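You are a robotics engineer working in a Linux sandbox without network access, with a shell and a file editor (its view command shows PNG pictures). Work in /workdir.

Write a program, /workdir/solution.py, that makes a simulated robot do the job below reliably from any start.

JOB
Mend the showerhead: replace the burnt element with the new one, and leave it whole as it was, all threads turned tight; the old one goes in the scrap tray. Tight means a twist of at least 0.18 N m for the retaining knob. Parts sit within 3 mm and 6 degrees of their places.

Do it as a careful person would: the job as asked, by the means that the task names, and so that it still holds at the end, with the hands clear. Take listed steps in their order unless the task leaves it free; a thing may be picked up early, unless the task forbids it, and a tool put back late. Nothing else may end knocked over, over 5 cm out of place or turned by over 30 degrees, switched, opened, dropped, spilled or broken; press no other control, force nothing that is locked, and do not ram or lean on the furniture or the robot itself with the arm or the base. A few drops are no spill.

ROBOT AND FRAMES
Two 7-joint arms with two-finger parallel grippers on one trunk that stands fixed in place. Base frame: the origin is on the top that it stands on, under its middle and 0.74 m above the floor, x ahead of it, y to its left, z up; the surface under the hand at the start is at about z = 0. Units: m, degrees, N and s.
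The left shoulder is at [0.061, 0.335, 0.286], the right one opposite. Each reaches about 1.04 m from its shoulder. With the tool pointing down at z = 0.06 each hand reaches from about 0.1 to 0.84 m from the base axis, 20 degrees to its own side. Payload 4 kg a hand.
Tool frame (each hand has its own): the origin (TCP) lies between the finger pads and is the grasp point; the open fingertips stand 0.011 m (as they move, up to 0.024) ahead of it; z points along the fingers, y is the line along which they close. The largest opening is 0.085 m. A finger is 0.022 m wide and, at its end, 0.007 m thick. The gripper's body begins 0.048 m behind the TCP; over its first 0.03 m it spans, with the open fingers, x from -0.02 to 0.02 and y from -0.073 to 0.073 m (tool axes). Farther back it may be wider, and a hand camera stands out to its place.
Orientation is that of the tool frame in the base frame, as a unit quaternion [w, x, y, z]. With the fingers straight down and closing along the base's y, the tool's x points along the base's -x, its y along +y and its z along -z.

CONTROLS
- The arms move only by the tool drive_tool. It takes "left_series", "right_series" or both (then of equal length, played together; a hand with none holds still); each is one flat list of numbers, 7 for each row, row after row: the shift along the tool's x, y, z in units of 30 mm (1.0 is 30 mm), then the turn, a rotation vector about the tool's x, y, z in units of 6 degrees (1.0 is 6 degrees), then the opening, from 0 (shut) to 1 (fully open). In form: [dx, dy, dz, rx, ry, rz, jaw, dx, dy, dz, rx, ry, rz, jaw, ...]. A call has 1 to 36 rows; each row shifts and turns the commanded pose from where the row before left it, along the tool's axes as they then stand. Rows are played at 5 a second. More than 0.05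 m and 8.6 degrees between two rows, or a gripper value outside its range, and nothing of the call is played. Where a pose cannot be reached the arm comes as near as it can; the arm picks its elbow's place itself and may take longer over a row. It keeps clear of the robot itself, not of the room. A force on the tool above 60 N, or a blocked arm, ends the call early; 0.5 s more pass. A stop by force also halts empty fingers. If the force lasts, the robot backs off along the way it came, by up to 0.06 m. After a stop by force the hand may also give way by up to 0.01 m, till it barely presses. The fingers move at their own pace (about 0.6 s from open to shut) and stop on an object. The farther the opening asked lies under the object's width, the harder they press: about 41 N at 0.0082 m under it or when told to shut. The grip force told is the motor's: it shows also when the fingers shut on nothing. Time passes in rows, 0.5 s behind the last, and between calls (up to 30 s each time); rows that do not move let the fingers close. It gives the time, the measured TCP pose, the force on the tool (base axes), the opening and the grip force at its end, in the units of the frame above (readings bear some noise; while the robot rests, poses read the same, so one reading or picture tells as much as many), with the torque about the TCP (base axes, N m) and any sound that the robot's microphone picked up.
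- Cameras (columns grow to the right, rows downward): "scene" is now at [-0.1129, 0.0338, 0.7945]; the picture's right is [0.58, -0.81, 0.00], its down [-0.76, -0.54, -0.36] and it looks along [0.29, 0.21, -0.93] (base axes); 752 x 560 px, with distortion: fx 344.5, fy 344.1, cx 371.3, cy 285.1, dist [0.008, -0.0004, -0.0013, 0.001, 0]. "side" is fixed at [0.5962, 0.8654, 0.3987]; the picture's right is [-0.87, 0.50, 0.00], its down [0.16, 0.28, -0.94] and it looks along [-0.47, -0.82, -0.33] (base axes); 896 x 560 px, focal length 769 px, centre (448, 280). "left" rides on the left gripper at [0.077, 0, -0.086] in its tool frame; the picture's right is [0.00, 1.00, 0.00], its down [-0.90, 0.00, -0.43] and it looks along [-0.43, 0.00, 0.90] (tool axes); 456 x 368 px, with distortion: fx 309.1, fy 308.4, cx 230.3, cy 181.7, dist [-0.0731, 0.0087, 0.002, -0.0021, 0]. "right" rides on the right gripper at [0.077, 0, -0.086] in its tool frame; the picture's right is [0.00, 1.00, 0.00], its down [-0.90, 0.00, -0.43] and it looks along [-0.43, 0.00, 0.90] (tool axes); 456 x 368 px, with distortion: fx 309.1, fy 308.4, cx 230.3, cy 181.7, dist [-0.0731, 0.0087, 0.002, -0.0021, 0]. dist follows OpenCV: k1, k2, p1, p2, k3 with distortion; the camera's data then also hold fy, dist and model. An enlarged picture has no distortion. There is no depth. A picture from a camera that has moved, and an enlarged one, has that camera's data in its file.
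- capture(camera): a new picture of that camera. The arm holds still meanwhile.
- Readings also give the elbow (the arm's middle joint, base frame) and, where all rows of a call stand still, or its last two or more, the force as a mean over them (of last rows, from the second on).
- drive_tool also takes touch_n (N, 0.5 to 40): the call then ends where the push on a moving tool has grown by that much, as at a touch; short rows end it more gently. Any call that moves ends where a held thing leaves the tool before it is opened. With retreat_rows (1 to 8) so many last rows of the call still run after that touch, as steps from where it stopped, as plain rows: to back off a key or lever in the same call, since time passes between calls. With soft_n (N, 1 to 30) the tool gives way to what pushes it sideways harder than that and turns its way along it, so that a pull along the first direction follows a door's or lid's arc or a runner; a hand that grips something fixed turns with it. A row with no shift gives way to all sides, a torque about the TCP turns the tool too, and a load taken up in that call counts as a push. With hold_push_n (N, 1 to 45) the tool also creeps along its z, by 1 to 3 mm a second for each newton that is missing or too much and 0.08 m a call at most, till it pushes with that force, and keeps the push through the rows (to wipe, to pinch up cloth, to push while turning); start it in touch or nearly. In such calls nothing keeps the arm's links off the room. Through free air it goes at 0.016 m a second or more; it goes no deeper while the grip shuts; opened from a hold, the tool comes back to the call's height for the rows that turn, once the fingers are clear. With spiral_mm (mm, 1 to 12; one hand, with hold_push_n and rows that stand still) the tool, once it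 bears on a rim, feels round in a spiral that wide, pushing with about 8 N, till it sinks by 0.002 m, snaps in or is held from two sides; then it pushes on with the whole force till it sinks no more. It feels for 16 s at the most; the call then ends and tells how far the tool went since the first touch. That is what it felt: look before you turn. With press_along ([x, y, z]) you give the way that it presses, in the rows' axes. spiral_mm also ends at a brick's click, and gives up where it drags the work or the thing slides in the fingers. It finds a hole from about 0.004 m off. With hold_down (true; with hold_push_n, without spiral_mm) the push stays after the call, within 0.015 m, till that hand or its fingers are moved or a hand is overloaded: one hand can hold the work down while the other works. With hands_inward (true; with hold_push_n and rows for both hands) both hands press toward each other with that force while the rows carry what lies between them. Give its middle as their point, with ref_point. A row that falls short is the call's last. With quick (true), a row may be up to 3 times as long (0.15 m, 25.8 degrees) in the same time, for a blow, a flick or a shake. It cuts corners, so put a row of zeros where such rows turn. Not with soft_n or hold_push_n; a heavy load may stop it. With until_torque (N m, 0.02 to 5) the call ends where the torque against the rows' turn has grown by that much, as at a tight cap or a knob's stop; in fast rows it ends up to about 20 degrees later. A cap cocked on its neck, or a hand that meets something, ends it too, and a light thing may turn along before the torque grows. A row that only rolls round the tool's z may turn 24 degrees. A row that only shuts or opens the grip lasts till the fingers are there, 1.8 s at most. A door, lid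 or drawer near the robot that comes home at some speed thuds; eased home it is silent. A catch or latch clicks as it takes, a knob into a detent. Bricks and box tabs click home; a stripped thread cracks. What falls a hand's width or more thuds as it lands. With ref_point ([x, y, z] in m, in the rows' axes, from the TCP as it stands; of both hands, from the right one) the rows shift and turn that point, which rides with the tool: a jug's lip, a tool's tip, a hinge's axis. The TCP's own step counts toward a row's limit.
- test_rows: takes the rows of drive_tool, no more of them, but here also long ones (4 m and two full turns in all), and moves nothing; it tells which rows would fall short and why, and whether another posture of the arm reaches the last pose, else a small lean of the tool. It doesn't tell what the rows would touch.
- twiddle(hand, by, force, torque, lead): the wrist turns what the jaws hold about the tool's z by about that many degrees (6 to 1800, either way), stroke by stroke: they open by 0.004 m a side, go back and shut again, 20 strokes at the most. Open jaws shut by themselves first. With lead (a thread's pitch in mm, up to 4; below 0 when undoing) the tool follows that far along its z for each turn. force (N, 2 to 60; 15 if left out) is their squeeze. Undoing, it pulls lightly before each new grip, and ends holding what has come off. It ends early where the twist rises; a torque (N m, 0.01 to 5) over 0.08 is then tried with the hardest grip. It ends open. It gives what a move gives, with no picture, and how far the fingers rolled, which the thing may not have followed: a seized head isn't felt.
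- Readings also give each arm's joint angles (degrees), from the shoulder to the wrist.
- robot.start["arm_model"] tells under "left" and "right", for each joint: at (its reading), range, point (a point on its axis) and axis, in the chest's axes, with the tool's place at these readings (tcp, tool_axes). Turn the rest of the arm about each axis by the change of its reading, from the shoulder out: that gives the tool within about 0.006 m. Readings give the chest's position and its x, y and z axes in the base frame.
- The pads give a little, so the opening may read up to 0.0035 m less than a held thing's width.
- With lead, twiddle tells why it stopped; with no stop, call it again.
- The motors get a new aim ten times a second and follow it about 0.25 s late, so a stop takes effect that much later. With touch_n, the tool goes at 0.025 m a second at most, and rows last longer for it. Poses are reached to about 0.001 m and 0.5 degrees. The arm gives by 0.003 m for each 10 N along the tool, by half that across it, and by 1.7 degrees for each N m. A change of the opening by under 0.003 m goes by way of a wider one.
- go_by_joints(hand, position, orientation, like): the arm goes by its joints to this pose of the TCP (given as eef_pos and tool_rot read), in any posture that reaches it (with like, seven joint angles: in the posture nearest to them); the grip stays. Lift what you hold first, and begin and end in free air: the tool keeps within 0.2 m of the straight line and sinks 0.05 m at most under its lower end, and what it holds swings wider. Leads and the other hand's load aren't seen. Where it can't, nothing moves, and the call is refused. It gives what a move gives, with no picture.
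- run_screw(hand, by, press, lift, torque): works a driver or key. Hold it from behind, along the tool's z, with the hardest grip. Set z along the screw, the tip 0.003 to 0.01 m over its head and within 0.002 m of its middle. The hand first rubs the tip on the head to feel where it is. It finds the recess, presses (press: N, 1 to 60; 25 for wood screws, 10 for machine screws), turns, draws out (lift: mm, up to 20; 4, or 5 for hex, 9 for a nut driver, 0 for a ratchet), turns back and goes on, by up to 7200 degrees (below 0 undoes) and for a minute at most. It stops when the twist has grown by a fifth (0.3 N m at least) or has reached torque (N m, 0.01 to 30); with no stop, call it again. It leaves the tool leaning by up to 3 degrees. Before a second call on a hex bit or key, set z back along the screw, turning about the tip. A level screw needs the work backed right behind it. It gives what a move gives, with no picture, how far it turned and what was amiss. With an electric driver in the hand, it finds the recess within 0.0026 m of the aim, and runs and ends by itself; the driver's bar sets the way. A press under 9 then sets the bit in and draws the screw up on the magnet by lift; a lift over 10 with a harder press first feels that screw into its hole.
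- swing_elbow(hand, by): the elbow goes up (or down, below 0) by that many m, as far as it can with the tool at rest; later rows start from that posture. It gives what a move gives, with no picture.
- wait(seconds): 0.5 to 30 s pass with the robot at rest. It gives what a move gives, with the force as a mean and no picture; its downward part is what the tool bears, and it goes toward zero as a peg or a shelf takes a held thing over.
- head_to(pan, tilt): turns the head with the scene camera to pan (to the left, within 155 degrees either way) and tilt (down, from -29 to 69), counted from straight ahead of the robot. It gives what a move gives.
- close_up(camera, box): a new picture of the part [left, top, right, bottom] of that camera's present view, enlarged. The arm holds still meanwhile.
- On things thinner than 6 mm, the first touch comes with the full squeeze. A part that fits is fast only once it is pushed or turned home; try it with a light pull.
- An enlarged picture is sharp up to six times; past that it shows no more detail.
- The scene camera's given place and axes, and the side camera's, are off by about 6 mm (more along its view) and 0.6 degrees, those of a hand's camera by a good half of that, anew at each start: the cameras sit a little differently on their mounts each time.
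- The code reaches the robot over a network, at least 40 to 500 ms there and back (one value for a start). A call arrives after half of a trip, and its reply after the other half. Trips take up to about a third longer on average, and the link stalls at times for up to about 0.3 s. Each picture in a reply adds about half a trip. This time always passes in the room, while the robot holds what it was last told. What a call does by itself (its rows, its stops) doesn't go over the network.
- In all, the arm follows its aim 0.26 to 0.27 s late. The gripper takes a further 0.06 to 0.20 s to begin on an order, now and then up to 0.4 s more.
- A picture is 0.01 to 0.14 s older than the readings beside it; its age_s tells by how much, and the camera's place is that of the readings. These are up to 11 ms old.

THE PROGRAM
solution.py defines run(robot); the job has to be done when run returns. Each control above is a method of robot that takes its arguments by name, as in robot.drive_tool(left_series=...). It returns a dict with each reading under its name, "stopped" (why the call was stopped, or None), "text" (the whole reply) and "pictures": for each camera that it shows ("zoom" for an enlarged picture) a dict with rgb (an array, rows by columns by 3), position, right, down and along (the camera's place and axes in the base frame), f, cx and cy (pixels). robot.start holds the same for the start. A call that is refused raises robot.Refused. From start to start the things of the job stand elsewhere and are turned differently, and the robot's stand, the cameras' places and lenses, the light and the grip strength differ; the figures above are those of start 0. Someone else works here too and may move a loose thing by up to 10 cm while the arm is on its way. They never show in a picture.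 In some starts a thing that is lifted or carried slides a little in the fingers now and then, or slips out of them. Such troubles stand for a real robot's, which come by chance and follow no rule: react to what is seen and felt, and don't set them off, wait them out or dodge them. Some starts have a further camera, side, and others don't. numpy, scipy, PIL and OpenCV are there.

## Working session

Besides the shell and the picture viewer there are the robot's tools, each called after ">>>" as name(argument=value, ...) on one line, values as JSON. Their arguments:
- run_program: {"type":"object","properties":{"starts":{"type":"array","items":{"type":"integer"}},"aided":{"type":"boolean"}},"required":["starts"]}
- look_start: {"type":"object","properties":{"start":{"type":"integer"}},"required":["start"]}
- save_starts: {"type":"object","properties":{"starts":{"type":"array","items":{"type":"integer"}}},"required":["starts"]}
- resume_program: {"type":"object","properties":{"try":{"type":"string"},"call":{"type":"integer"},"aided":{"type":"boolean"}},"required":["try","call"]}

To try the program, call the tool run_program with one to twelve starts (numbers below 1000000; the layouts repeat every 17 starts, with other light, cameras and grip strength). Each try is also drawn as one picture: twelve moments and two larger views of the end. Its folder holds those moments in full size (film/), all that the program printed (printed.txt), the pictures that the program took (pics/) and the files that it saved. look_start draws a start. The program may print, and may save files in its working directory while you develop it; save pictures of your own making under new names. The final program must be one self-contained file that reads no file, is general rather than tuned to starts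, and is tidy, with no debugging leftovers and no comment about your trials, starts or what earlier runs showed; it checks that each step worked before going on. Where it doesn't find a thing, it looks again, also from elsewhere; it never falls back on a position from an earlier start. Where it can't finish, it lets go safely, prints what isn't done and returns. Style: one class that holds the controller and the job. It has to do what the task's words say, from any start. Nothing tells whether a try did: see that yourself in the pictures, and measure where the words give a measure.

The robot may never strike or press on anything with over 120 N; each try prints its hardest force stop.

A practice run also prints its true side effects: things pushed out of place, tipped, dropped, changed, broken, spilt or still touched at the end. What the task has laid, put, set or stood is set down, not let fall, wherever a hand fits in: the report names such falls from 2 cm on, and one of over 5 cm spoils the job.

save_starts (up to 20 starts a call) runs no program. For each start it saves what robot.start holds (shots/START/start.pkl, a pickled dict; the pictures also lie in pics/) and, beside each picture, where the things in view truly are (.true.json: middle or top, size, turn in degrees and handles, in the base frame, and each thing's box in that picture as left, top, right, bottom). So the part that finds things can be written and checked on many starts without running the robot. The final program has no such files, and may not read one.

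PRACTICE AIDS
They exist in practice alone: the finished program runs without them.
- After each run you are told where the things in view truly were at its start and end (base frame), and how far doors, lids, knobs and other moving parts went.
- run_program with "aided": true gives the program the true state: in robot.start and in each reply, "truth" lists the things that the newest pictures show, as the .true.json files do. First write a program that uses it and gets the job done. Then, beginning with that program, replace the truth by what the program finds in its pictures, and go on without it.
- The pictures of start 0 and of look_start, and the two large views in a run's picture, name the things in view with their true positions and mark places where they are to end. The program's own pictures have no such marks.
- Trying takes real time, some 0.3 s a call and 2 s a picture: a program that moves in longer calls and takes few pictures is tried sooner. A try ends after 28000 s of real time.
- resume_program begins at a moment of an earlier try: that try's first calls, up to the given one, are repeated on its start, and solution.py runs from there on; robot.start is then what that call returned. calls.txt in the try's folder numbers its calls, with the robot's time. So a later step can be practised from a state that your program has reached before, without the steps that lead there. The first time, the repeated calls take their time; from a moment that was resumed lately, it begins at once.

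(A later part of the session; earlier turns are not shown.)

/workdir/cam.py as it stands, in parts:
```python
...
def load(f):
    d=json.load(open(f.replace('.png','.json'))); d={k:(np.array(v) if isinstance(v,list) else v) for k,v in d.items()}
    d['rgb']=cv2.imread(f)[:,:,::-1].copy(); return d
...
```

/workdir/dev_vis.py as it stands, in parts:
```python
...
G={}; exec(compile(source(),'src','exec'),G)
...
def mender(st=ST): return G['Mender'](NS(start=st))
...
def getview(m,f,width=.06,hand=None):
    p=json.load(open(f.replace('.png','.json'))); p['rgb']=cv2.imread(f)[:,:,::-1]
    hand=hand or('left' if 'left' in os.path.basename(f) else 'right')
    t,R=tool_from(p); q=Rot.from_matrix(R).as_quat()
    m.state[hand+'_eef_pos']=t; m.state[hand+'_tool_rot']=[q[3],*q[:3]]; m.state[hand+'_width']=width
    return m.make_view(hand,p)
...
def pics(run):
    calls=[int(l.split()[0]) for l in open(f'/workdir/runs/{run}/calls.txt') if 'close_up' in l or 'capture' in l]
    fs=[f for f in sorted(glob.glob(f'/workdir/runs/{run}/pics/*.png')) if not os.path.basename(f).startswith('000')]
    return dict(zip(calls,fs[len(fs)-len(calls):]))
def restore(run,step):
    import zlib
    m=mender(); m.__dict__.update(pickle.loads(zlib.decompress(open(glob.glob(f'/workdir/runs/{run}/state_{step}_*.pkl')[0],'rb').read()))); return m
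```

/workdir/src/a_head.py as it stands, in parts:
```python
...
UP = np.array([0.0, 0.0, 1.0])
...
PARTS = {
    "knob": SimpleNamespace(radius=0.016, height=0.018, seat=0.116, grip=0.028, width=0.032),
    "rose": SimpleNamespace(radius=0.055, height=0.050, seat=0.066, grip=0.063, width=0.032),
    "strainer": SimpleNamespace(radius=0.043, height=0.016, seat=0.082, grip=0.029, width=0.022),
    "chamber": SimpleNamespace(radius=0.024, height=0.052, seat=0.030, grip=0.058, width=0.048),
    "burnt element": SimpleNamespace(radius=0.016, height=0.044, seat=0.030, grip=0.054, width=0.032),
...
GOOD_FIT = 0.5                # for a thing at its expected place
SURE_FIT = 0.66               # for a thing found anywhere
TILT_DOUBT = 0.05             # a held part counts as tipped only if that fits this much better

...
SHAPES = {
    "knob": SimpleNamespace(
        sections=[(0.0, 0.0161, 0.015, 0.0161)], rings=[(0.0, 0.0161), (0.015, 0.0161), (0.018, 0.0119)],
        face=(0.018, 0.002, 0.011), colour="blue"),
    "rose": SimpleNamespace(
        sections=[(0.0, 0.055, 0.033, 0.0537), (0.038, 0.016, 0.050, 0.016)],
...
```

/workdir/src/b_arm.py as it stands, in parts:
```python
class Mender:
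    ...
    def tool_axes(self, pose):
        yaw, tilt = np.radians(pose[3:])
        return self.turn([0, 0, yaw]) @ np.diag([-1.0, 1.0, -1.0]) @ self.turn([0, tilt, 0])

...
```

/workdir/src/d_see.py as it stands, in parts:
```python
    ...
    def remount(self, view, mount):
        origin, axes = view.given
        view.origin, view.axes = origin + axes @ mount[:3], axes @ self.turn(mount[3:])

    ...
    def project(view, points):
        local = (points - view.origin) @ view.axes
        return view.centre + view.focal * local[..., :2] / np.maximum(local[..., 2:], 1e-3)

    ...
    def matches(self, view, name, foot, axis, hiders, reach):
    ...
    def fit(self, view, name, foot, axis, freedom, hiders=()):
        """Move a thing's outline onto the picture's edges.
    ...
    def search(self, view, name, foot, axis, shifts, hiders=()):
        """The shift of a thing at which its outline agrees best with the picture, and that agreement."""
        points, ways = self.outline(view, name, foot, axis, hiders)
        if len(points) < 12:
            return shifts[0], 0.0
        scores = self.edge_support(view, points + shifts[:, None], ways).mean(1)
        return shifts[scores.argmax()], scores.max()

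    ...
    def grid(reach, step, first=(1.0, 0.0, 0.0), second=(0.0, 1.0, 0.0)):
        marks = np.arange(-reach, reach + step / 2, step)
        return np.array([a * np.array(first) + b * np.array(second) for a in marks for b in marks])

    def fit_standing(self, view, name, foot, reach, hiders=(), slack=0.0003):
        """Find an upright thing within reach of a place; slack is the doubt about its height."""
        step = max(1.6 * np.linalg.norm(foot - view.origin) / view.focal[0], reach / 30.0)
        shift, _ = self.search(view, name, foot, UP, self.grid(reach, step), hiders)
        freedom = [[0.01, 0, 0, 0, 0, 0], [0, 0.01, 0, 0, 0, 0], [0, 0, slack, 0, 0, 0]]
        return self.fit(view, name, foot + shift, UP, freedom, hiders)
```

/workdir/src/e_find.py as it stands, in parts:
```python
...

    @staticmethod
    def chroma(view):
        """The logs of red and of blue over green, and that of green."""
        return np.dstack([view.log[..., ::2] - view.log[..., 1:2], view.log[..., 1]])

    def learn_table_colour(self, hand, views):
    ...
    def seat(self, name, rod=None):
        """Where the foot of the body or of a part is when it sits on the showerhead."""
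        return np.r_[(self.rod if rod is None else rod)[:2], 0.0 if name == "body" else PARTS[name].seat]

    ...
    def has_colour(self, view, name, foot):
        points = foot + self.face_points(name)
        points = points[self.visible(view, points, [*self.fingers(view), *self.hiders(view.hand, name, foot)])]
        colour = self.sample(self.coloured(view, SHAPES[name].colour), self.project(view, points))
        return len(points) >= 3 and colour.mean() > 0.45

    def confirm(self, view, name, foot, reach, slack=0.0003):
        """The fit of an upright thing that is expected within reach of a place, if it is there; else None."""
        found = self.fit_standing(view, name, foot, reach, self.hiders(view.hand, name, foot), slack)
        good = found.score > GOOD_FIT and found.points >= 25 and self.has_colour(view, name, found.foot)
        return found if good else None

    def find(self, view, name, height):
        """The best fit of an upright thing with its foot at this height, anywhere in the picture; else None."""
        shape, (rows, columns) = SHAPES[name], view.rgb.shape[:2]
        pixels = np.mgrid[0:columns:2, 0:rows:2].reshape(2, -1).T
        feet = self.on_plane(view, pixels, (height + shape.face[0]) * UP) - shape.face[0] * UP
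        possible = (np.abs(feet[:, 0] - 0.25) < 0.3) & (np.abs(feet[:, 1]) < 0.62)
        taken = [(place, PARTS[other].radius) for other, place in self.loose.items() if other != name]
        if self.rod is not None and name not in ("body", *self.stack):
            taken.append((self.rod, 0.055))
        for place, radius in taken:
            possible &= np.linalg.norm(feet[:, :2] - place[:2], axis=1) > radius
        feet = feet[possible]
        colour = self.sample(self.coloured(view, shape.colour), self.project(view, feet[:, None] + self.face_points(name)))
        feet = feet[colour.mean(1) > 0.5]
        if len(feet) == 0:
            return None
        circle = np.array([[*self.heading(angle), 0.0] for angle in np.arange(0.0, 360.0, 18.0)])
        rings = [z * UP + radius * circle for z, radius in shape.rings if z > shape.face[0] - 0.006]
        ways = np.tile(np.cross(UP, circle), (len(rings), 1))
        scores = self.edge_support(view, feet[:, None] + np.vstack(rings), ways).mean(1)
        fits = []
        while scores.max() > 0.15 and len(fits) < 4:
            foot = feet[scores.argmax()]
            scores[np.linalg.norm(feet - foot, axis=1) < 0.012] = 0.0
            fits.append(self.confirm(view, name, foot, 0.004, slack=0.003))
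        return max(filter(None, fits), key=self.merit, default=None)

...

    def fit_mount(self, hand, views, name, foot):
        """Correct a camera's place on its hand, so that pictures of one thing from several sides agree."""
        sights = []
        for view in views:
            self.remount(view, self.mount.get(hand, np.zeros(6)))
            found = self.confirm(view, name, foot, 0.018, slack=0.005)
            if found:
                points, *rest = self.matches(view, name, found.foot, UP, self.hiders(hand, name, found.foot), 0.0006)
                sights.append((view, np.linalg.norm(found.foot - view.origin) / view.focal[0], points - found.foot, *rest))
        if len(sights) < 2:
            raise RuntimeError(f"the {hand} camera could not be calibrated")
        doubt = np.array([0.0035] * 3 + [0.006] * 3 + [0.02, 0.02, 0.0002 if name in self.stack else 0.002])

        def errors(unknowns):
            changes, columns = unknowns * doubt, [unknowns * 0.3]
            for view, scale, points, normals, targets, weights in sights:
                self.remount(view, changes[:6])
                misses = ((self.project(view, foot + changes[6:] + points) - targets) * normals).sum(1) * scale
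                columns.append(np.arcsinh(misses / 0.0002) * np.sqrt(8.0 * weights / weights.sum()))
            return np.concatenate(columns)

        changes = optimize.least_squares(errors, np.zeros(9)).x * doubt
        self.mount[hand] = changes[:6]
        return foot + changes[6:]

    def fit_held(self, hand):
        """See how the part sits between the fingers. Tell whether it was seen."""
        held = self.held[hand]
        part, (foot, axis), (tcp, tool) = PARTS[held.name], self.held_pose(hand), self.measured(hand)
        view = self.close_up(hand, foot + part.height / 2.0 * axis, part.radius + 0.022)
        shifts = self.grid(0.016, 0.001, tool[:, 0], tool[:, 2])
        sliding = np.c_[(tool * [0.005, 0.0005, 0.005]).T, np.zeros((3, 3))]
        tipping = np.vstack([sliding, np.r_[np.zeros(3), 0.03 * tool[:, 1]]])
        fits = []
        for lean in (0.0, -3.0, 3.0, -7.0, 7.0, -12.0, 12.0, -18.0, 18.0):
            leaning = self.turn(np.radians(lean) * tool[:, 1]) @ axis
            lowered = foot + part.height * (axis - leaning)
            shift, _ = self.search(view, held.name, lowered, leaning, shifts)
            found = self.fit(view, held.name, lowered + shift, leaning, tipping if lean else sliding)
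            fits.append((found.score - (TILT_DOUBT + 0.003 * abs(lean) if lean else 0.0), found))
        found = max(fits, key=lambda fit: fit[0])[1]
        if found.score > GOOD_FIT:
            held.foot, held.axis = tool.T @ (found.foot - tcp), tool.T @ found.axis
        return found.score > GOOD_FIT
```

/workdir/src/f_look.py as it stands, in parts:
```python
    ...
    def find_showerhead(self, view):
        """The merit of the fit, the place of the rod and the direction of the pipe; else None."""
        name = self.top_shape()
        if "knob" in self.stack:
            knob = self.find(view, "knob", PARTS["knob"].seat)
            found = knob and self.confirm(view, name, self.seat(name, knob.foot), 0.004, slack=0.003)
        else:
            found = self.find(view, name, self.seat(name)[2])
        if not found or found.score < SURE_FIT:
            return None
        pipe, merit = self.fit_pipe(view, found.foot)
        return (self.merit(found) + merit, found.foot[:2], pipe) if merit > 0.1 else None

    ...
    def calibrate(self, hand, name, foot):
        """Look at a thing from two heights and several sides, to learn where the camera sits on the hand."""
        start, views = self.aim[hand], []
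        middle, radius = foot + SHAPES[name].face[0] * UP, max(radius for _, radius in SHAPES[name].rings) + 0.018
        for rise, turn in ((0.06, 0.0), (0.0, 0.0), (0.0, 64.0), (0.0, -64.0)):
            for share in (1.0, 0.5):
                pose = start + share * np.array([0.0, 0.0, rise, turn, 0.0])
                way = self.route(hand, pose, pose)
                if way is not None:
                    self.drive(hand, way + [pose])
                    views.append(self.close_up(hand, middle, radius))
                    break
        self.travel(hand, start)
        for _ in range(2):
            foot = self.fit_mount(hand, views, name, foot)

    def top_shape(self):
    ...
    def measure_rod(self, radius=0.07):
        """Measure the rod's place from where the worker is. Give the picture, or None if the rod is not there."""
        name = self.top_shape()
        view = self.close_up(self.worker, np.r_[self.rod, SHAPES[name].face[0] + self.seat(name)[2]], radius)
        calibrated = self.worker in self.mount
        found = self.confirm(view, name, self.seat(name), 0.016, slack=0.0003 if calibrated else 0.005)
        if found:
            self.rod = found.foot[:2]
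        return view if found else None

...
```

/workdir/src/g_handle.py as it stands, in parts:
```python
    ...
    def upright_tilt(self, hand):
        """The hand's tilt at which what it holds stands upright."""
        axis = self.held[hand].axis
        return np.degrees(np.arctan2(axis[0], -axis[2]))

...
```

View /workdir/v/a.png

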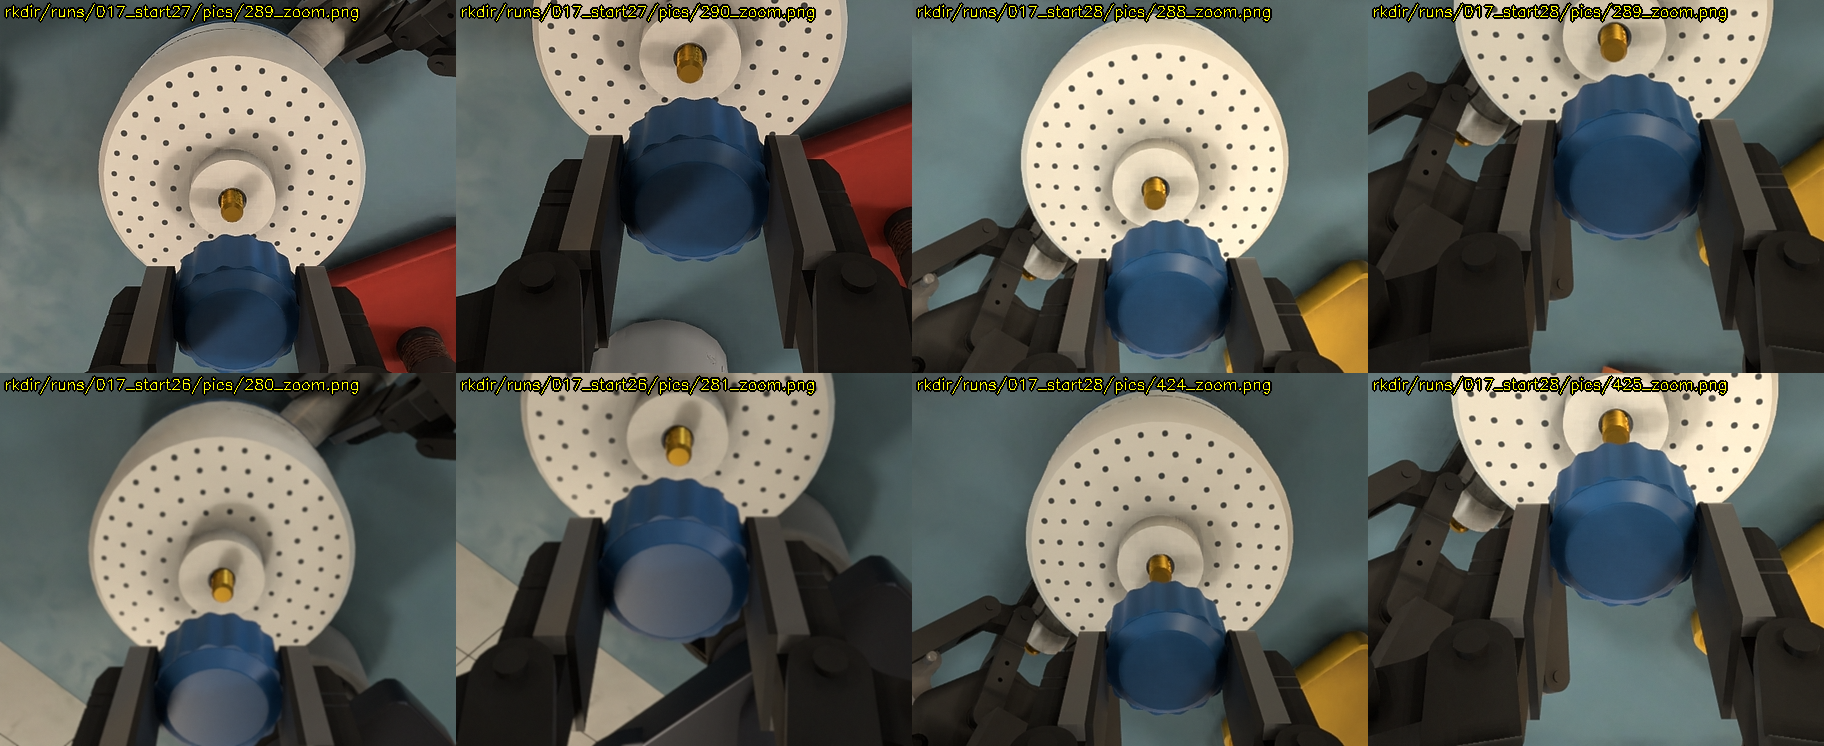

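```bash
cd /workdir && python - <<'E'
import re
for s in range(17,29):
    out=[]; g=None
    for l in open(f'runs/017_start{s}/log.txt'):
        v=lambda t:[float(x) for x in t.split()]
        m=re.search(r'grasp \w+ ([a-z ]+) \[.*?\] \[(.*?)\]',l)
        if m: g=v(m[2]); out.append('|'+m[1][:2])
        m=re.search(r'(NOHELD|held) ([a-z ]+) \[(.*?)\] (\S+)',l)
        if m and g: f=v(m[3]); out.append(('NO' if m[1]!='held' else '')+f'{f[2]-g[2]:.0f}'.replace('-0','0')+(f'x{f[0]-g[0]:.0f}' if abs(f[0]-g[0])>1.5 else '')+(f't{m[4]}' if abs(float(m[4]))>.3 and abs(float(m[4]))<10 else ''))
        m=re.search(r'lower \[.*?\] \[.*?\] (\S+)',l)
        if m and abs(float(m[1]))>1.5: out.append(f'h{float(m[1]):.0f}')
    print(s,*out[:60])
E
grep -h "NOSEE\|NOTBARE" runs/017_start*/log.txt | cut -c1-120; grep "see " runs/017_start24/log.txt | awk '{ if ($0 ~ /rose|body/) print }' | head -5 | cut -c1-120; grep -n "find knob" runs/017_start24/log.txt | head
```

```text
17 |kn -6x-2 h2 |ro 0 |st 0 |ch 0
18 |kn -8 h4 |ro 0 |st 0 |ch 0 |bu 0 |ne 0 |ch 0 |st 0 |ro 0 |kn -1 h3
19 |kn -6 h2 |ro 0 |st 0 |ch 0 |bu 0 |ne 0 |ch 0 |st 0 |ro 0 |kn 0 |kn
20 |kn -6 |ro 1 |st 0 |ch 0 |bu 1 |ne 0 |ch 1 |st 1 |ro 0 |kn 0 h3 h2 |kn
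21 |kn
22 |kn -6 h2 |ro 0 |st 0 |ch 0 |bu 0 |ne -3x-2 h7 -3x-2 h7 -3 h7 -3x-2 h7 -3x-2 h7 -3x-2 h6 -2x-2 h6 -3x-2 h7 -3x-3 h6 -3 h7 -3 h6 -3 h7 -3 h7 -3 h6 -3x-2 h7 -3x-2 h7 -3 h7 -3x-3 h7 -2x-3 h6 -3x-3 h7
23 |kn NO0 h-5 |ro -1 |st 0 |ch 0 |bu 8x-9t4.4 h-6 5x-7t4.4 h-4 |ne 2x-3 |ne 0x3 |ch 0 |st -2x2 |ro -1 |kn 1 h2 h2
24 |kn -7t-2.4 h3 |ro 0 |st 0 |ch 0 |bu 0 |ne 0 |ch 0 |st 0 |ro 0 |kn 1
25 |kn -8x2 h3 |ro 0 |st 0 |ch 0 |bu 0 |ne 0 h81 1 |ch 0 |st 1 |ro 0 |kn 0 |kn
26 |kn -7 h3 |ro 0 |st 3 |ch 0 |bu 0 |ne 0 |ch 0 |st 1 |ro 4 |kn 1 h2 h2 h2 2 |kn
27 |kn -6 h2 |ro 0 |st 0 |ch 0 |bu 0 |ne 5x-2 h96 3t-2.0 |ch 0 |st 0 |ro 0 |kn 0 h3 h4 h4 0 h3 h4 h3 -1t-3.2 h2 |kn
28 |kn -3 |ro 0 |st 0 h2 |ch 0 |bu 0 |ne 0 |ch 0 |st 0 |ro 0 |kn 0t-3.6 h4 h4 h3 0t-3.6 h7 h7 h7 4t-3.6 h3 h4 h2 7t-3.6 h5 h5 h5 9t-3.6
187  411.5  NOSEE chamber [295.  88.   0.] moved [-15.4   7.5   0. ] 0.0 0 err [-107.   43.    0.]
 40   82.9  NOSEE rose [ 285.3 -104.2   66. ] moved [ 1. -1.  0.] 0.49 96 err [ 5.3 -1.2  0. ]
171  387.9  NOSEE body [ 224.2 -131.2    0. ] moved [ 15.7 -15.9   0. ] 0.09 171 err [ 95.3 -59.5   0. ]
 21   39.6  see rose [ 208.3 -117.5   70.8] moved [1.3 3.3 4.8] 0.69 107 err [ 0.3 -2.5  4.8]
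 21   39.6  see rose [ 206.4 -117.5   56.8] moved [-6.2  0.2 -9.2] 0.76 109 err [-1.6 -2.5 -9.2]
 21   39.6  see rose [ 205.5 -117.4   56.5] moved [-2.9 -0.2 -9.5] 0.89 100 err [-2.5 -2.4 -9.5]
 24   54.3  see rose [ 205.8 -119.1   57.2] moved [ 0.3 -1.7 -8.8] 0.75 115 err [-2.2 -4.1 -8.8]
 26   56.9  see rose [ 205.4 -118.9   57.3] moved [-0.4  0.1 -8.7] 0.78 109 err [-2.6 -3.9 -8.7]
2: 21   39.6  find knob [ 207.  -120.8  115.7] 0.79 73
4: 21   39.6  find knob [ 212.7 -117.7  115.5] 0.75 62
6: 21   39.6  find knob [ 208.4 -117.2  115. ] 0.87 62
```

```bash
cd /workdir && awk '/STEP 1 /,/STEP 9/' runs/017_start23/log.txt | grep -v " turn \|onthread\|plan" | cut -c1-125; for s in 25 27; do awk '/STEP 7 /,/STEP 8/' runs/017_start$s/log.txt | cut -c1-125; done
```

```text
 22   38.8 STEP 1 unscrew the knob None
 27   60.1  see rose [145.5   6.3  68.8] moved [-3.7  0.3  2.8] 0.77 105 err [-2.5 -0.7  2.8]
 29   62.4  see rose [145.4   6.4  68.7] moved [-0.1  0.   2.7] 0.76 110 err [-2.6 -0.6  2.7]
 38   76.2  mount left 4 [-0.4 -3.2  1.2  1.9 -4.1 -1. ]
 38   76.2  mount left 4 [-0.4 -3.2  1.2  1.9 -4.  -1.2]
 40   80.2  see rose [148.1   4.8  66.2] moved [ 2.6 -1.6  0.2] 0.74 110 err [ 0.1 -2.2  0.2]
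 44   89.4  see rose [148.    4.6  66.1] moved [-0.  -0.2  0.1] 0.76 109 err [ 0.  -2.4  0.1]
 48   95.1  see rose [148.1   4.   66.1] moved [ 0.  -0.6  0.1] 0.78 109 err [ 0.1 -2.   0.1]
 48   95.1  see knob [148.6   3.6 117. ] moved [ 0.6 -0.5 -2. ] 0.78 72 err [ 0.6 -2.4  1. ]
 51  100.7  grasp left knob [149.4   0. ] [ 0.4  0.  27.8] 0.0321 [-0.3, 3.5, 0.3]
 95  246.0  NOHELD knob [ 0.  0. 28.] -0.0 err [ 0.2  0.6 -6.5]
 97  251.1  lower [275. -60.  28.] [138.9   0. ] -4.6 [0.1, 1.1, 0.0]
 98  252.6  letgo knob [275.1 -60.9  -4.6]
 98  252.6 STEP 2 take off the rose left
100  255.5  see rose [148.8   2.   66.1] moved [ 0.7 -2.1  0.1] 0.79 136 err [-0.2 -2.   0.1]
103  260.6  grasp left rose [125.4   0. ] [-0.1 -0.  63.5] 0.0315 [1.2, 1.0, -0.2]
107  265.8  held rose [-0.6  1.3 62.4] 0.0 err [ 0.1 -2.3  0.1]
109  272.3  lower [ 356.3 -119.4   62.4] [143.3   0. ] 1.0 [-1.1, -0.2, 1.4]
110  273.6  letgo rose [ 355.3 -120.7    1. ]
110  273.6 STEP 3 take off the strainer left
112  276.6  see body [148.    1.8  -0.1] moved [-0.7 -0.1 -0.1] 0.88 138 err [ 0.1 -2.5 -0.1]
115  282.5  grasp left strainer [125.4   0. ] [-0.5  0.  28.3] 0.0217 [-0.5, 1.1, 0.3]
119  286.9  held strainer [ 0.1  0.9 28.4] -0.0 err [-0.8 -1.7  0.4]
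121  292.4  lower [  65.8 -134.6   28.4] [110.6  -0. ] -0.1 [0.7, 0.0, 0.7]
122  293.7  letgo strainer [  64.6 -135.4   -0.1]
122  293.7 STEP 4 take off the chamber left
124  296.5  see body [147.1   1.5  -0.2] moved [-1.  -0.3 -0.2] 0.92 168 err [-0.1 -1.2 -0.2]
127  302.9  grasp left chamber [125.4   0. ] [ 0.5 -0.  57.6] 0.048 [0.5, 0.7, -1.3]
131  310.1  held chamber [ 0.4  1.1 57.6] -0.0 err [-0.4 -1.1  0.4]
133  315.6  lower [ 205.7 -319.1   57.6] [122.6  -0. ] 0.2 [-0.5, 0.8, -0.5]
134  316.9  letgo chamber [ 205.1 -320.1    0.2]
134  316.9 STEP 5 pull out the burnt element left
138  323.7  see body [146.7   0.1   0. ] moved [-0.3 -1.4  0. ] 0.84 172 err [ 0.6 -1.6  0. ]
140  325.8  see body [146.4   0.2  -0.2] moved [-0.4  0.2 -0.2] 0.9 172 err [ 0.2 -1.5 -0.2]
144  334.4  see body [146.4   0.1  -0.1] moved [-0.  -0.1 -0.1] 0.89 172 err [ 0.2 -1.6 -0.1]
148  340.2  see body [146.4  -0.6  -0.1] moved [ 0.  -0.7 -0.1] 0.9 172 err [-0.6 -1.9 -0.1]
151  345.8  grasp left burnt element [149.4   0. ] [-0.3  0.  54.6] 0.0314 [1.0, 2.4, 1.2]
152  347.7 HEARD ['heard: pop']
159  362.1 STEP 6 put the burnt element in the scrap tray left
162  364.4  held burnt element [-9.7  1.  62.8] 4.4 err [-5.3  6.5 -7.6]
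164  369.7  lower [ 213.7 -183.3   67.4] [126.4   4.4] -6.4 [0.1, 0.5, -0.4]
167  372.2  held burnt element [-7.3  1.2 59.5] 4.4 err [-5.3  4.5 -5. ]
169  377.9  lower [ 212.5 -181.5   63.9] [126.4   4.4] -4.3 [0.4, 0.1, 1.7]
170  379.2  letgo burnt element [ 211.2 -179.8   -0.3]
172  381.2 STEP 7 put on the new element left
176  389.2  see new element [ 55.8 237.8   0.2] moved [ 4.3  2.3 -2.1] 0.92 75 err [-0.2 -2.2  0.2]
179  394.9  grasp left new element [ 89.8 -30. ] [24.  -0.  41.9] 0.0314 [0.0, 0.3, 1.0]
183  408.8  held new element [21.   1.2 44. ] -30.0 err [ 0.5 -1.8  0.2]
185  414.3  lower [502.3 353.3  48.6] [217.6 -30. ] 0.1 [0.2, 1.1, 0.3]
186  415.6  letgo new element [500.3 349.8   0.1]
188  418.3  see new element [500.1 350.    0.1] moved [-0.2  0.2  0.1] 0.91 79 err [ 0.1 -2.   0.1]
191  424.0  grasp left new element [217.6   0. ] [-0.1  0.  54.2] 0.0315 [0.8, 0.7, 0.7]
194  429.9  see body [146.3  -1.1  -0. ] moved [-0.  -0.4 -0. ] 0.92 153 err [ 0.4 -2.3 -0. ]
195  429.9  held new element [ 2.7  1.2 54.3] -0.0 err [-0.3 -1.8 -0.3]
197  439.4 HEARD ['heard: snap']
197  439.4  lower [145.8   1.8  84.3] [125.4  -0. ] -0.1 [1.2, -0.1, -1.3]
199  442.8  letgo new element [146.5  -0.5  29.7]
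201  444.8  see body [146.2  -0.4  -0.1] moved [-0.1  0.7 -0.1] 0.91 172 err [ 0.2 -1.6 -0.1]
202  444.8  see new element [146.1  -0.5  30. ] moved [-0.1 -0.1 -0. ] 0.85 72 err [ 0.1 -1.5 -0. ]
202  444.8 STEP 8 put on the chamber left
204  448.6  see chamber [ 205.2 -320.6   -0. ] moved [ 0.1 -0.4 -0. ] 0.88 91 err [ 0.2 -1.6 -0. ]
207  454.6  grasp left chamber [122.6   0. ] [ 0.1  0.  58.1] 0.048 [-0.3, 0.8, 0.3]
210  459.8  see body [146.2  -0.3  -0.1] moved [ 0.   0.  -0.1] 0.87 119 err [ 0.3 -1.6 -0.1]
211  459.8  held chamber [-0.   1.5 58.1] -0.0 err [-0.3 -1.6  0.1]
213  469.1  lower [147.5   0.5  88.1] [125.4  -0. ] -0.1 [0.1, 0.9, 0.5]
214  470.4  letgo chamber [146.9   0.   29.9]
216  472.4  see body [146.9  -0.   -0. ] moved [ 0.7  0.3 -0. ] 0.91 168 err [-0.  -1.3 -0. ]
217  472.4  see chamber [146.7   0.4  30. ] moved [-0.2  0.4 -0. ] 0.95 84 err [-0.3 -1.6 -0. ]
217  472.4 STEP 9 put on the strainer left
163  369.4 STEP 7 put on the new element right
165  372.6  see new element [157.4 154.9   0.5] moved [ 1.1  2.7 -1.9] 0.92 77 err [-0.6  0.9  0.5]
168  378.6  grasp right new element [238.7   0. ] [-0.2 -0.  54.2] 0.0316 [1.2, 0.0, 0.1]
171  382.6  see body [192.9  30.3  -0. ] moved [ 0.   0.4 -0. ] 0.95 151 err [ 0.   1.3 -0. ]
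172  382.6  held new element [-0.6 -1.  54.7] 0.0 err [0.2 0.3 0.7]
174  387.9  lower [194.1  30.1  84.7] [229.2   0. ] 80.9 [0.0, -0.1, 0.0]
177  391.3  see body [192.5  30.4  -0.1] moved [-0.4  0.1 -0.1] 0.96 152 err [-0.4  0.4 -0.1]
178  391.3  held new element [-1.  -0.8 54.9] 0.0 err [ 0.   0.9 -0.1]
180  401.0 HEARD ['heard: snap']
180  401.0  lower [193.7  30.6  84.9] [229.2   0. ] -0.3 [-0.3, 0.7, 0.5]
182  404.5  letgo new element [193.2  31.6  29.7]
184  406.6  see body [193.6  31.4  -0. ] moved [ 1.1  1.  -0. ] 0.93 172 err [-0.6 -0.1 -0. ]
185  406.6  see new element [193.6  31.3  30.2] moved [ 0.  -0.1  0.2] 0.89 73 err [-0.4  0.3  0.2]
185  406.6 STEP 8 put on the chamber right
165  366.0 STEP 7 put on the new element right
167  369.5  see new element [208.8 162.    4.1] moved [ 2.7 -3.1  1. ] 0.92 80 err [0.8 1.  0.1]
170  375.4  grasp right new element [233.5   0. ] [ 0.2 -0.  54.1] 0.0314 [-0.6, 0.6, 0.6]
173  380.1  see body [187.5 -66.9  -0.3] moved [-0.3  0.2 -0.3] 0.93 152 err [ 0.6  1.1 -0.3]
174  380.1  held new element [-1.6 -0.1 59.1] 0.0 err [-1.9 -1.2 -1.7]
176  384.7  lower [188.7 -65.9  89.1] [223.7   0. ] 96.0 [1.0, 0.9, -0.1]
179  387.7  see body [187.6 -67.   -0.1] moved [ 0.1 -0.  -0.1] 0.95 152 err [ 0.8  1.1 -0.1]
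180  387.7  held new element [ 1.3  0.1 56.9] -2.0 err [0.8 0.9 0.3]
182  397.4 HEARD ['heard: snap']
182  397.4  lower [188.1 -66.4  86.9] [223.7  -2. ] -0.0 [0.5, 0.3, 0.6]
184  400.6  letgo new element [186.8 -67.9  30. ]
186  402.4  see body [186.8 -67.5  -0.2] moved [-0.9 -0.5 -0.2] 0.94 172 err [-0.1  0.6 -0.2]
187  402.4  see new element [186.8 -67.6  30.1] moved [ 0.1 -0.1  0.1] 0.88 73 err [-0.2  0.4  0.1]
187  402.4 STEP 8 put on the chamber right
```

```bash
cd /workdir && python - <<'E'
p='src/d_see.py'; s=open(p).read()
a=s.index('    def fit_standing(')
s=s[:a]+'''    def fit_standing(self, view, name, foot, reach, hiders, rises):
        """Find an upright thing within reach of a place, or of those that lie this much higher on the line of sight."""
        sight = foot + SHAPES[name].face[0] * UP - view.origin
        shifts = self.grid(reach, max(1.6 * np.linalg.norm(sight) / view.focal[0], reach / 30.0))
        freedom = np.eye(3, 6) * [[0.01], [0.01], [0.003 if len(rises) > 1 else 0.0003]]
        starts = [foot + rise * sight / sight[2] for rise in rises]
        return max((self.fit(view, name, start + self.search(view, name, start, UP, shifts, hiders)[0], UP, freedom, hiders)
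                    for start in starts), key=self.merit)

    @staticmethod
    def merit(found):
        return found.score * found.points / (found.points + 20.0)
'''
open(p,'w').write(s)
p='src/e_find.py'; s=open(p).read()
s=s.replace('''    @staticmethod
    def merit(found):
        return found.score * found.points / (found.points + 20.0)

''','')
a=s.index('    def confirm('); b=s.index('    def find(')
s=s[:a]+'''    def confirm(self, view, name, foot, reach, rises=None):
        """The fit of an upright thing that is expected within reach of a place, if it is there; else None."""
        rises = rises or ([0.0] if view.hand in self.mount else CAMERA_DOUBT)
        found = self.fit_standing(view, name, foot, reach, self.hiders(view.hand, name, foot), rises)
        good = found.score > GOOD_FIT and found.points >= 25 and self.has_colour(view, name, found.foot)
        return found if good else None

    def height_on_rod(self, view, name):
        """How far above its seat a part sits on the rod; None if it is not there."""
        foot, hiders = self.seat(name), self.hiders(view.hand, name, self.rod)
        shift, _ = self.search(view, name, foot, UP, np.arange(-0.003, 0.016, 0.0005)[:, None] * UP, hiders)
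        found = self.fit(view, name, foot + shift, UP, np.eye(3, 6) * [[0.0002], [0.0002], [0.005]], hiders)
        return found.foot[2] - foot[2] if found.score > GOOD_FIT and self.has_colour(view, name, found.foot) else None

'''+s[b:]
s=s.replace("fits.append(self.confirm(view, name, foot, 0.004, slack=0.003))","fits.append(self.confirm(view, name, foot, 0.004, CAMERA_DOUBT[1:4]))")
a=s.index('    def fit_mount('); b=s.index('    def fit_held(')
s=s[:a]+'''    def fit_mount(self, hand, views, name, foot):
        """The correction of a camera's place with which its pictures of one thing agree; None if they don't."""
        mount, doubt = np.zeros(6), np.array([0.0035, 0.0035, 0.006] + [0.006] * 3 + [0.02] * 2)

        def errors(unknowns):
            changes, columns = unknowns * doubt, [unknowns * 0.3]
            for view, scale, points, normals, targets, weights in sights:
                self.remount(view, changes[:6])
                misses = ((self.project(view, foot + np.r_[changes[6:], 0.0] + points) - targets) * normals).sum(1)
                columns.append(np.arcsinh(misses * scale / 0.0002) * np.sqrt(8.0 * weights / weights.sum()))
            return np.concatenate(columns)

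        for reach, rises in ((0.018, CAMERA_DOUBT), (0.003, [0.0])):
            fits = [(view, self.confirm(view, name, foot, reach, rises)) for view in views]
            fits = [(view, found) for view, found in fits if found and found.score > SURE_FIT - 0.05]
            if len(fits) < 3:
                return None
            sights = []
            for view, found in fits:
                points, *rest = self.matches(view, name, found.foot, UP, self.hiders(hand, name, found.foot), 0.0006)
                sights.append((view, np.linalg.norm(found.foot - view.origin) / view.focal[0], points - found.foot, *rest))
            changes = optimize.least_squares(errors, np.r_[mount, 0.0, 0.0] / doubt).x * doubt
            mount, foot = changes[:6], foot + np.r_[changes[6:], 0.0]
            for view in views:
                self.remount(view, mount)
        return mount if max(np.linalg.norm(found.foot - foot) for _, found in fits) < 0.0015 else None

'''+s[b:]
open(p,'w').write(s)
p='src/a_head.py'; s=open(p).read()
s=s.replace('TILT_DOUBT =','CAMERA_DOUBT = [-0.012, -0.006, 0.0, 0.006, 0.012]      # how far off in height things may seem before calibration\nTILT_DOUBT =')
open(p,'w').write(s)
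p='src/f_look.py'; s=open(p).read()
s=s.replace("self.confirm(view, name, self.seat(name, knob.foot), 0.004, slack=0.003)","self.confirm(view, name, self.seat(name, knob.foot), 0.012)")
s=s.replace('''        for _ in range(2):
            foot = self.fit_mount(hand, views, name, foot)
''','''        mount = self.fit_mount(hand, views, name, foot)
        if mount is None:
            raise RuntimeError(f"the pictures of the {hand} camera do not agree")
        self.mount[hand] = mount
''')
s=s.replace('''        calibrated = self.worker in self.mount
        found = self.confirm(view, name, self.seat(name), 0.016, slack=0.0003 if calibrated else 0.005)
''','''        found = self.confirm(view, name, self.seat(name), 0.016)
''')
open(p,'w').write(s)
E
cat > t17.py <<'E'
from dev_vis import *
import re,time
for s in range(17,29):
    r=f'017_start{s}'; P=pics(r); log=open(f'runs/{r}/log.txt').read()
    for c,h,n,mo in {x[0]:x for x in re.findall(r'(\d+) +\S+ +mount (\w+) (\d) \[(.*?)\]',log)}.values():
        c=int(c); cs=[k for k in P if k<=c][-int(n):]
        m=restore(r,1 if c<60 else 7); m.mount.pop(h,None); name='rose' if c<60 else 'new element'
        V=[getview(m,P[k],.085,h) for k in cs]; t0=time.time()
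        foot=m.seat('rose') if c<60 else m.loose[name]*[1,1,0]
        f=[m.confirm(v,name,foot,.018) for v in V]
        mount=m.fit_mount(h,V,name,foot)
        print(s,h,'old',mo,'new',None if mount is None else (mount*1000).round(1),'z0',[k and round((k.foot[2]-foot[2])*1000) for k in f],end=' ')
        if mount is not None:
            m.mount[h]=mount; f=[m.confirm(v,name,foot,.018) for v in V]; F=np.array([k.foot for k in f if k]); print('spread',(np.ptp(F,axis=0)*1000).round(1),[k and round(k.score,2) for k in f],end='')
            np.save(f'v/mount{s}{h}.npy',mount)
        print('',round(time.time()-t0,1))
E
python t17.py
```

```text
17 right old -3.6 -3.5 -1.  -4.9 -5.4  1.  new [-3.6 -3.5 -1.  -4.9 -5.4  1. ] z0 [0, 0, 0, 0] spread [0.2 0.1 0.2] [0.75, 0.73, 0.74, 0.75] 11.1
18 right old  1.4 -0.5  2.6 -6.1 -0.5  0.  new [ 1.4 -0.5  2.6 -6.1 -0.5  0. ] z0 [2, 2, 2, 2] spread [0.2 0.1 0.5] [0.8, 0.78, 0.78, 0.77] 10.6
19 right old -1.5 -0.3  2.3 -1.1 -3.8  0.5 new [-1.5 -0.3  2.3 -1.1 -3.8  0.5] z0 [2, 2, 2, 2] spread [0.2 0.1 0.1] [0.77, 0.77, 0.77, 0.75] 10.1
20 right old  0.3 -0.5 -3.8  0.8 -9.1  0.1 new [ 0.3 -0.5 -3.8  0.8 -9.1  0.1] z0 [-3, -3, -3, -3] spread [0.3 0.3 0.1] [0.81, 0.79, 0.76, 0.78] 12.3
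21 left old   2.9   6.4   0.4  33.8 -10.2  -6.  new [ 2.4 -1.9  8.9  3.2 -0.5 13.8] z0 [9, 10, 10, 9] spread [0.3 0.3 0.4] [0.77, 0.77, 0.76, 0.8] 10.3
22 right old  1.9 -3.7 -2.   3.2 -7.9 -7.6 new [ 1.9 -3.7 -2.   3.2 -7.9 -7.6] z0 [0, 0, 0, 0] spread [0.1 0.1 0.2] [0.78, 0.76, 0.78, 0.75] 10.8
22 left old -1.2  4.2  0.  -0.8 -2.6 -6.1 new [-1.2  1.3  6.3 -0.6 -2.5 -6.9] z0 [4, 4, 5, 5] spread [0.1 0.1 0. ] [0.91, 0.88, 0.89, 0.89] 5.4
23 left old -0.4 -3.2  1.2  1.9 -4.  -1.2 new [-0.4 -3.2  1.2  1.9 -4.  -1.2] z0 [3, 3, 3, 3] spread [0.1 0.1 0.2] [0.78, 0.77, 0.79, 0.77] 9.7
24 right old -1.5  0.1 -9.8  1.4 -3.1 -1.4 new [-1.5  0.2 -9.8  1.4 -3.1 -1.4] z0 [-9, -9, -9, -9] spread [0.1 0.1 0.1] [0.79, 0.76, 0.73, 0.71] 9.9
25 right old -1.2  1.5 -0.6  1.8  8.   2.9 new [-1.2  1.5 -0.6  1.8  8.   2.9] z0 [-1, -1, -1, -1] spread [0.2 0.1 0.4] [0.76, 0.74, 0.75, 0.78] 10.2
26 right old  1.3 -2.6 -1.   1.6  5.3  0.1 new [ 1.3 -2.6 -1.   1.6  5.3  0.1] z0 [0, 1, 0, 1] spread [0.2 0.2 0.4] [0.77, 0.75, 0.74, 0.77] 10.5
27 right old -1.   0.2 -0.  -2.8 -4.1  1.  new [-1.   0.2 -0.  -2.8 -4.1  1. ] z0 [0, 0, 0, 0] spread [0.3 0.2 0.3] [0.78, 0.77, 0.79, 0.76] 11.5
28 left old -4.7  2.1  0.1 -1.9 -3.   3.6 new [-4.7  2.1  0.  -1.9 -3.   3.6] z0 [-1, -1, -1, -1] spread [0.2 0.2 0.3] [0.79, 0.77, 0.82, 0.78] 10.9
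```

```bash
cd /workdir && grep -n "slack" src/*.py; cat > t18.py <<'E'
from dev_vis import *
import re,time,sys
UP=G['UP']; PARTS=G['PARTS']
def dataset():
    D=[]
    for s in range(17,29):
        if s==21: continue
        r=f'017_start{s}'; P=pics(r); g=None; k=0
        for l in open(f'runs/{r}/log.txt'):
            v=lambda t:np.array([float(x) for x in t.split()])
            m=re.search(r'grasp (\w+) ([a-z ]+) \[(.*?)\] \[(.*?)\] (\S+)',l)
            if m: g=(m[1],v(m[3])[1],v(m[4])/1000,float(m[5])); k=0
            m=re.search(r'(\d+) +\S+ +(NOHELD|held) ([a-z ]+) \[(.*?)\] (\S+) err \[(.*?)\]',l)
            if m and k<5 and not(s==22 and g[0]=='left'): k+=1; D.append((s,int(m[1]),P[int(m[1])],m[3],g,v(m[4])/1000,v(m[6])/1000))
    return D
if __name__=='__main__':
  res={}
  for s,c,f,n,(h,tilt,foot,w),est,err in dataset():
    if len(sys.argv)>1 and n.split()[-1] not in sys.argv[1:]: continue
    m=mender(); m.mount[h]=np.load(f'v/mount{s}{h}.npy'); v=getview(m,f,w,h); m.close_up=lambda *a,v=v:v
    tcp,tool=v.tool; true=est-tool.T@err
    if n=='knob' and c<125: foot=foot-[0,0,.007]
    m.held[h]=NS(name=n,foot=foot.copy(),axis=m.tool_axes(np.array([0,0,0,0,tilt])).T@UP)
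    ok=m.fit_held(h); e=(m.held[h].foot-true)*1000; t=m.upright_tilt(h)-tilt
    res.setdefault(n,[]).append(e)
    if not ok or abs(e).max()>2.2 or abs(t)>.5: print(s,c,n,ok,e.round(1),round(t,1),'true slide',((true-foot)*1000).round(1))
  for n,e in res.items(): print(n,len(e),np.mean(e,0).round(2),np.std(e,0).round(2))
E
time python t18.py
```

```text
src/g_handle.py:74:            found = self.confirm(view, name, foot, 0.016, slack=0.002 if hand in self.mount else 0.005)
src/h_job.py:22:            found = self.confirm(view, "knob", self.seat("knob") + 0.003 * UP, 0.005, slack=0.004)
src/h_job.py:115:        found = self.confirm(view, name, self.seat(name), 0.004, slack=0.003)
src/h_job.py:125:            found = self.confirm(view, "knob", self.seat("knob") + 0.003 * UP, 0.005, slack=0.004)
18 158 burnt element True [-10.5  -0.4  -4.9] 0.0 true slide [10.5  0.4  4.7]
19 157 burnt element True [-10.    0.2  -4.9] -0.0 true slide [ 9.4 -0.3  4.4]
24 89 knob True [ 0.8  0.7 -2.8] 0.0 true slide [-0.5 -0.6 -0.1]
24 113 strainer True [ 0.6 -0.2 -2.7] 0.0 true slide [-0.4  0.1  1.1]
24 158 burnt element True [-4.7 -0.5 -4.1] -0.0 true slide [4.6 0.5 2.7]
26 157 burnt element True [-5.4  0.8 -3.5] -0.0 true slide [ 5.5 -0.7  3. ]
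27 160 burnt element True [-4.5  1.1 -3.8] -0.0 true slide [ 3.9 -0.8  2.8]
27 174 new element True [-2.7 -0.1  0.4] -0.0 true slide [0.4 0.3 3.3]
27 344 knob True [ 0.4  0.1 -2.3] -3.2 true slide [-0.8  0.2  0.3]
knob 27 [ 0.18  0.05 -0.91] [0.67 0.36 0.85]
rose 20 [ 0.1   0.18 -1.08] [0.44 0.51 0.71]
strainer 20 [-0.04  0.1  -1.08] [0.42 0.52 0.55]
chamber 20 [-0.05  0.   -0.74] [0.47 0.53 0.54]
burnt element 11 [-3.28  0.35 -2.19] [3.85 0.61 1.99]
new element 12 [-0.18  0.28 -0.77] [1.04 0.43 0.75]
real	1m5.190s
user	1m2.416s
sys	0m2.633s
```

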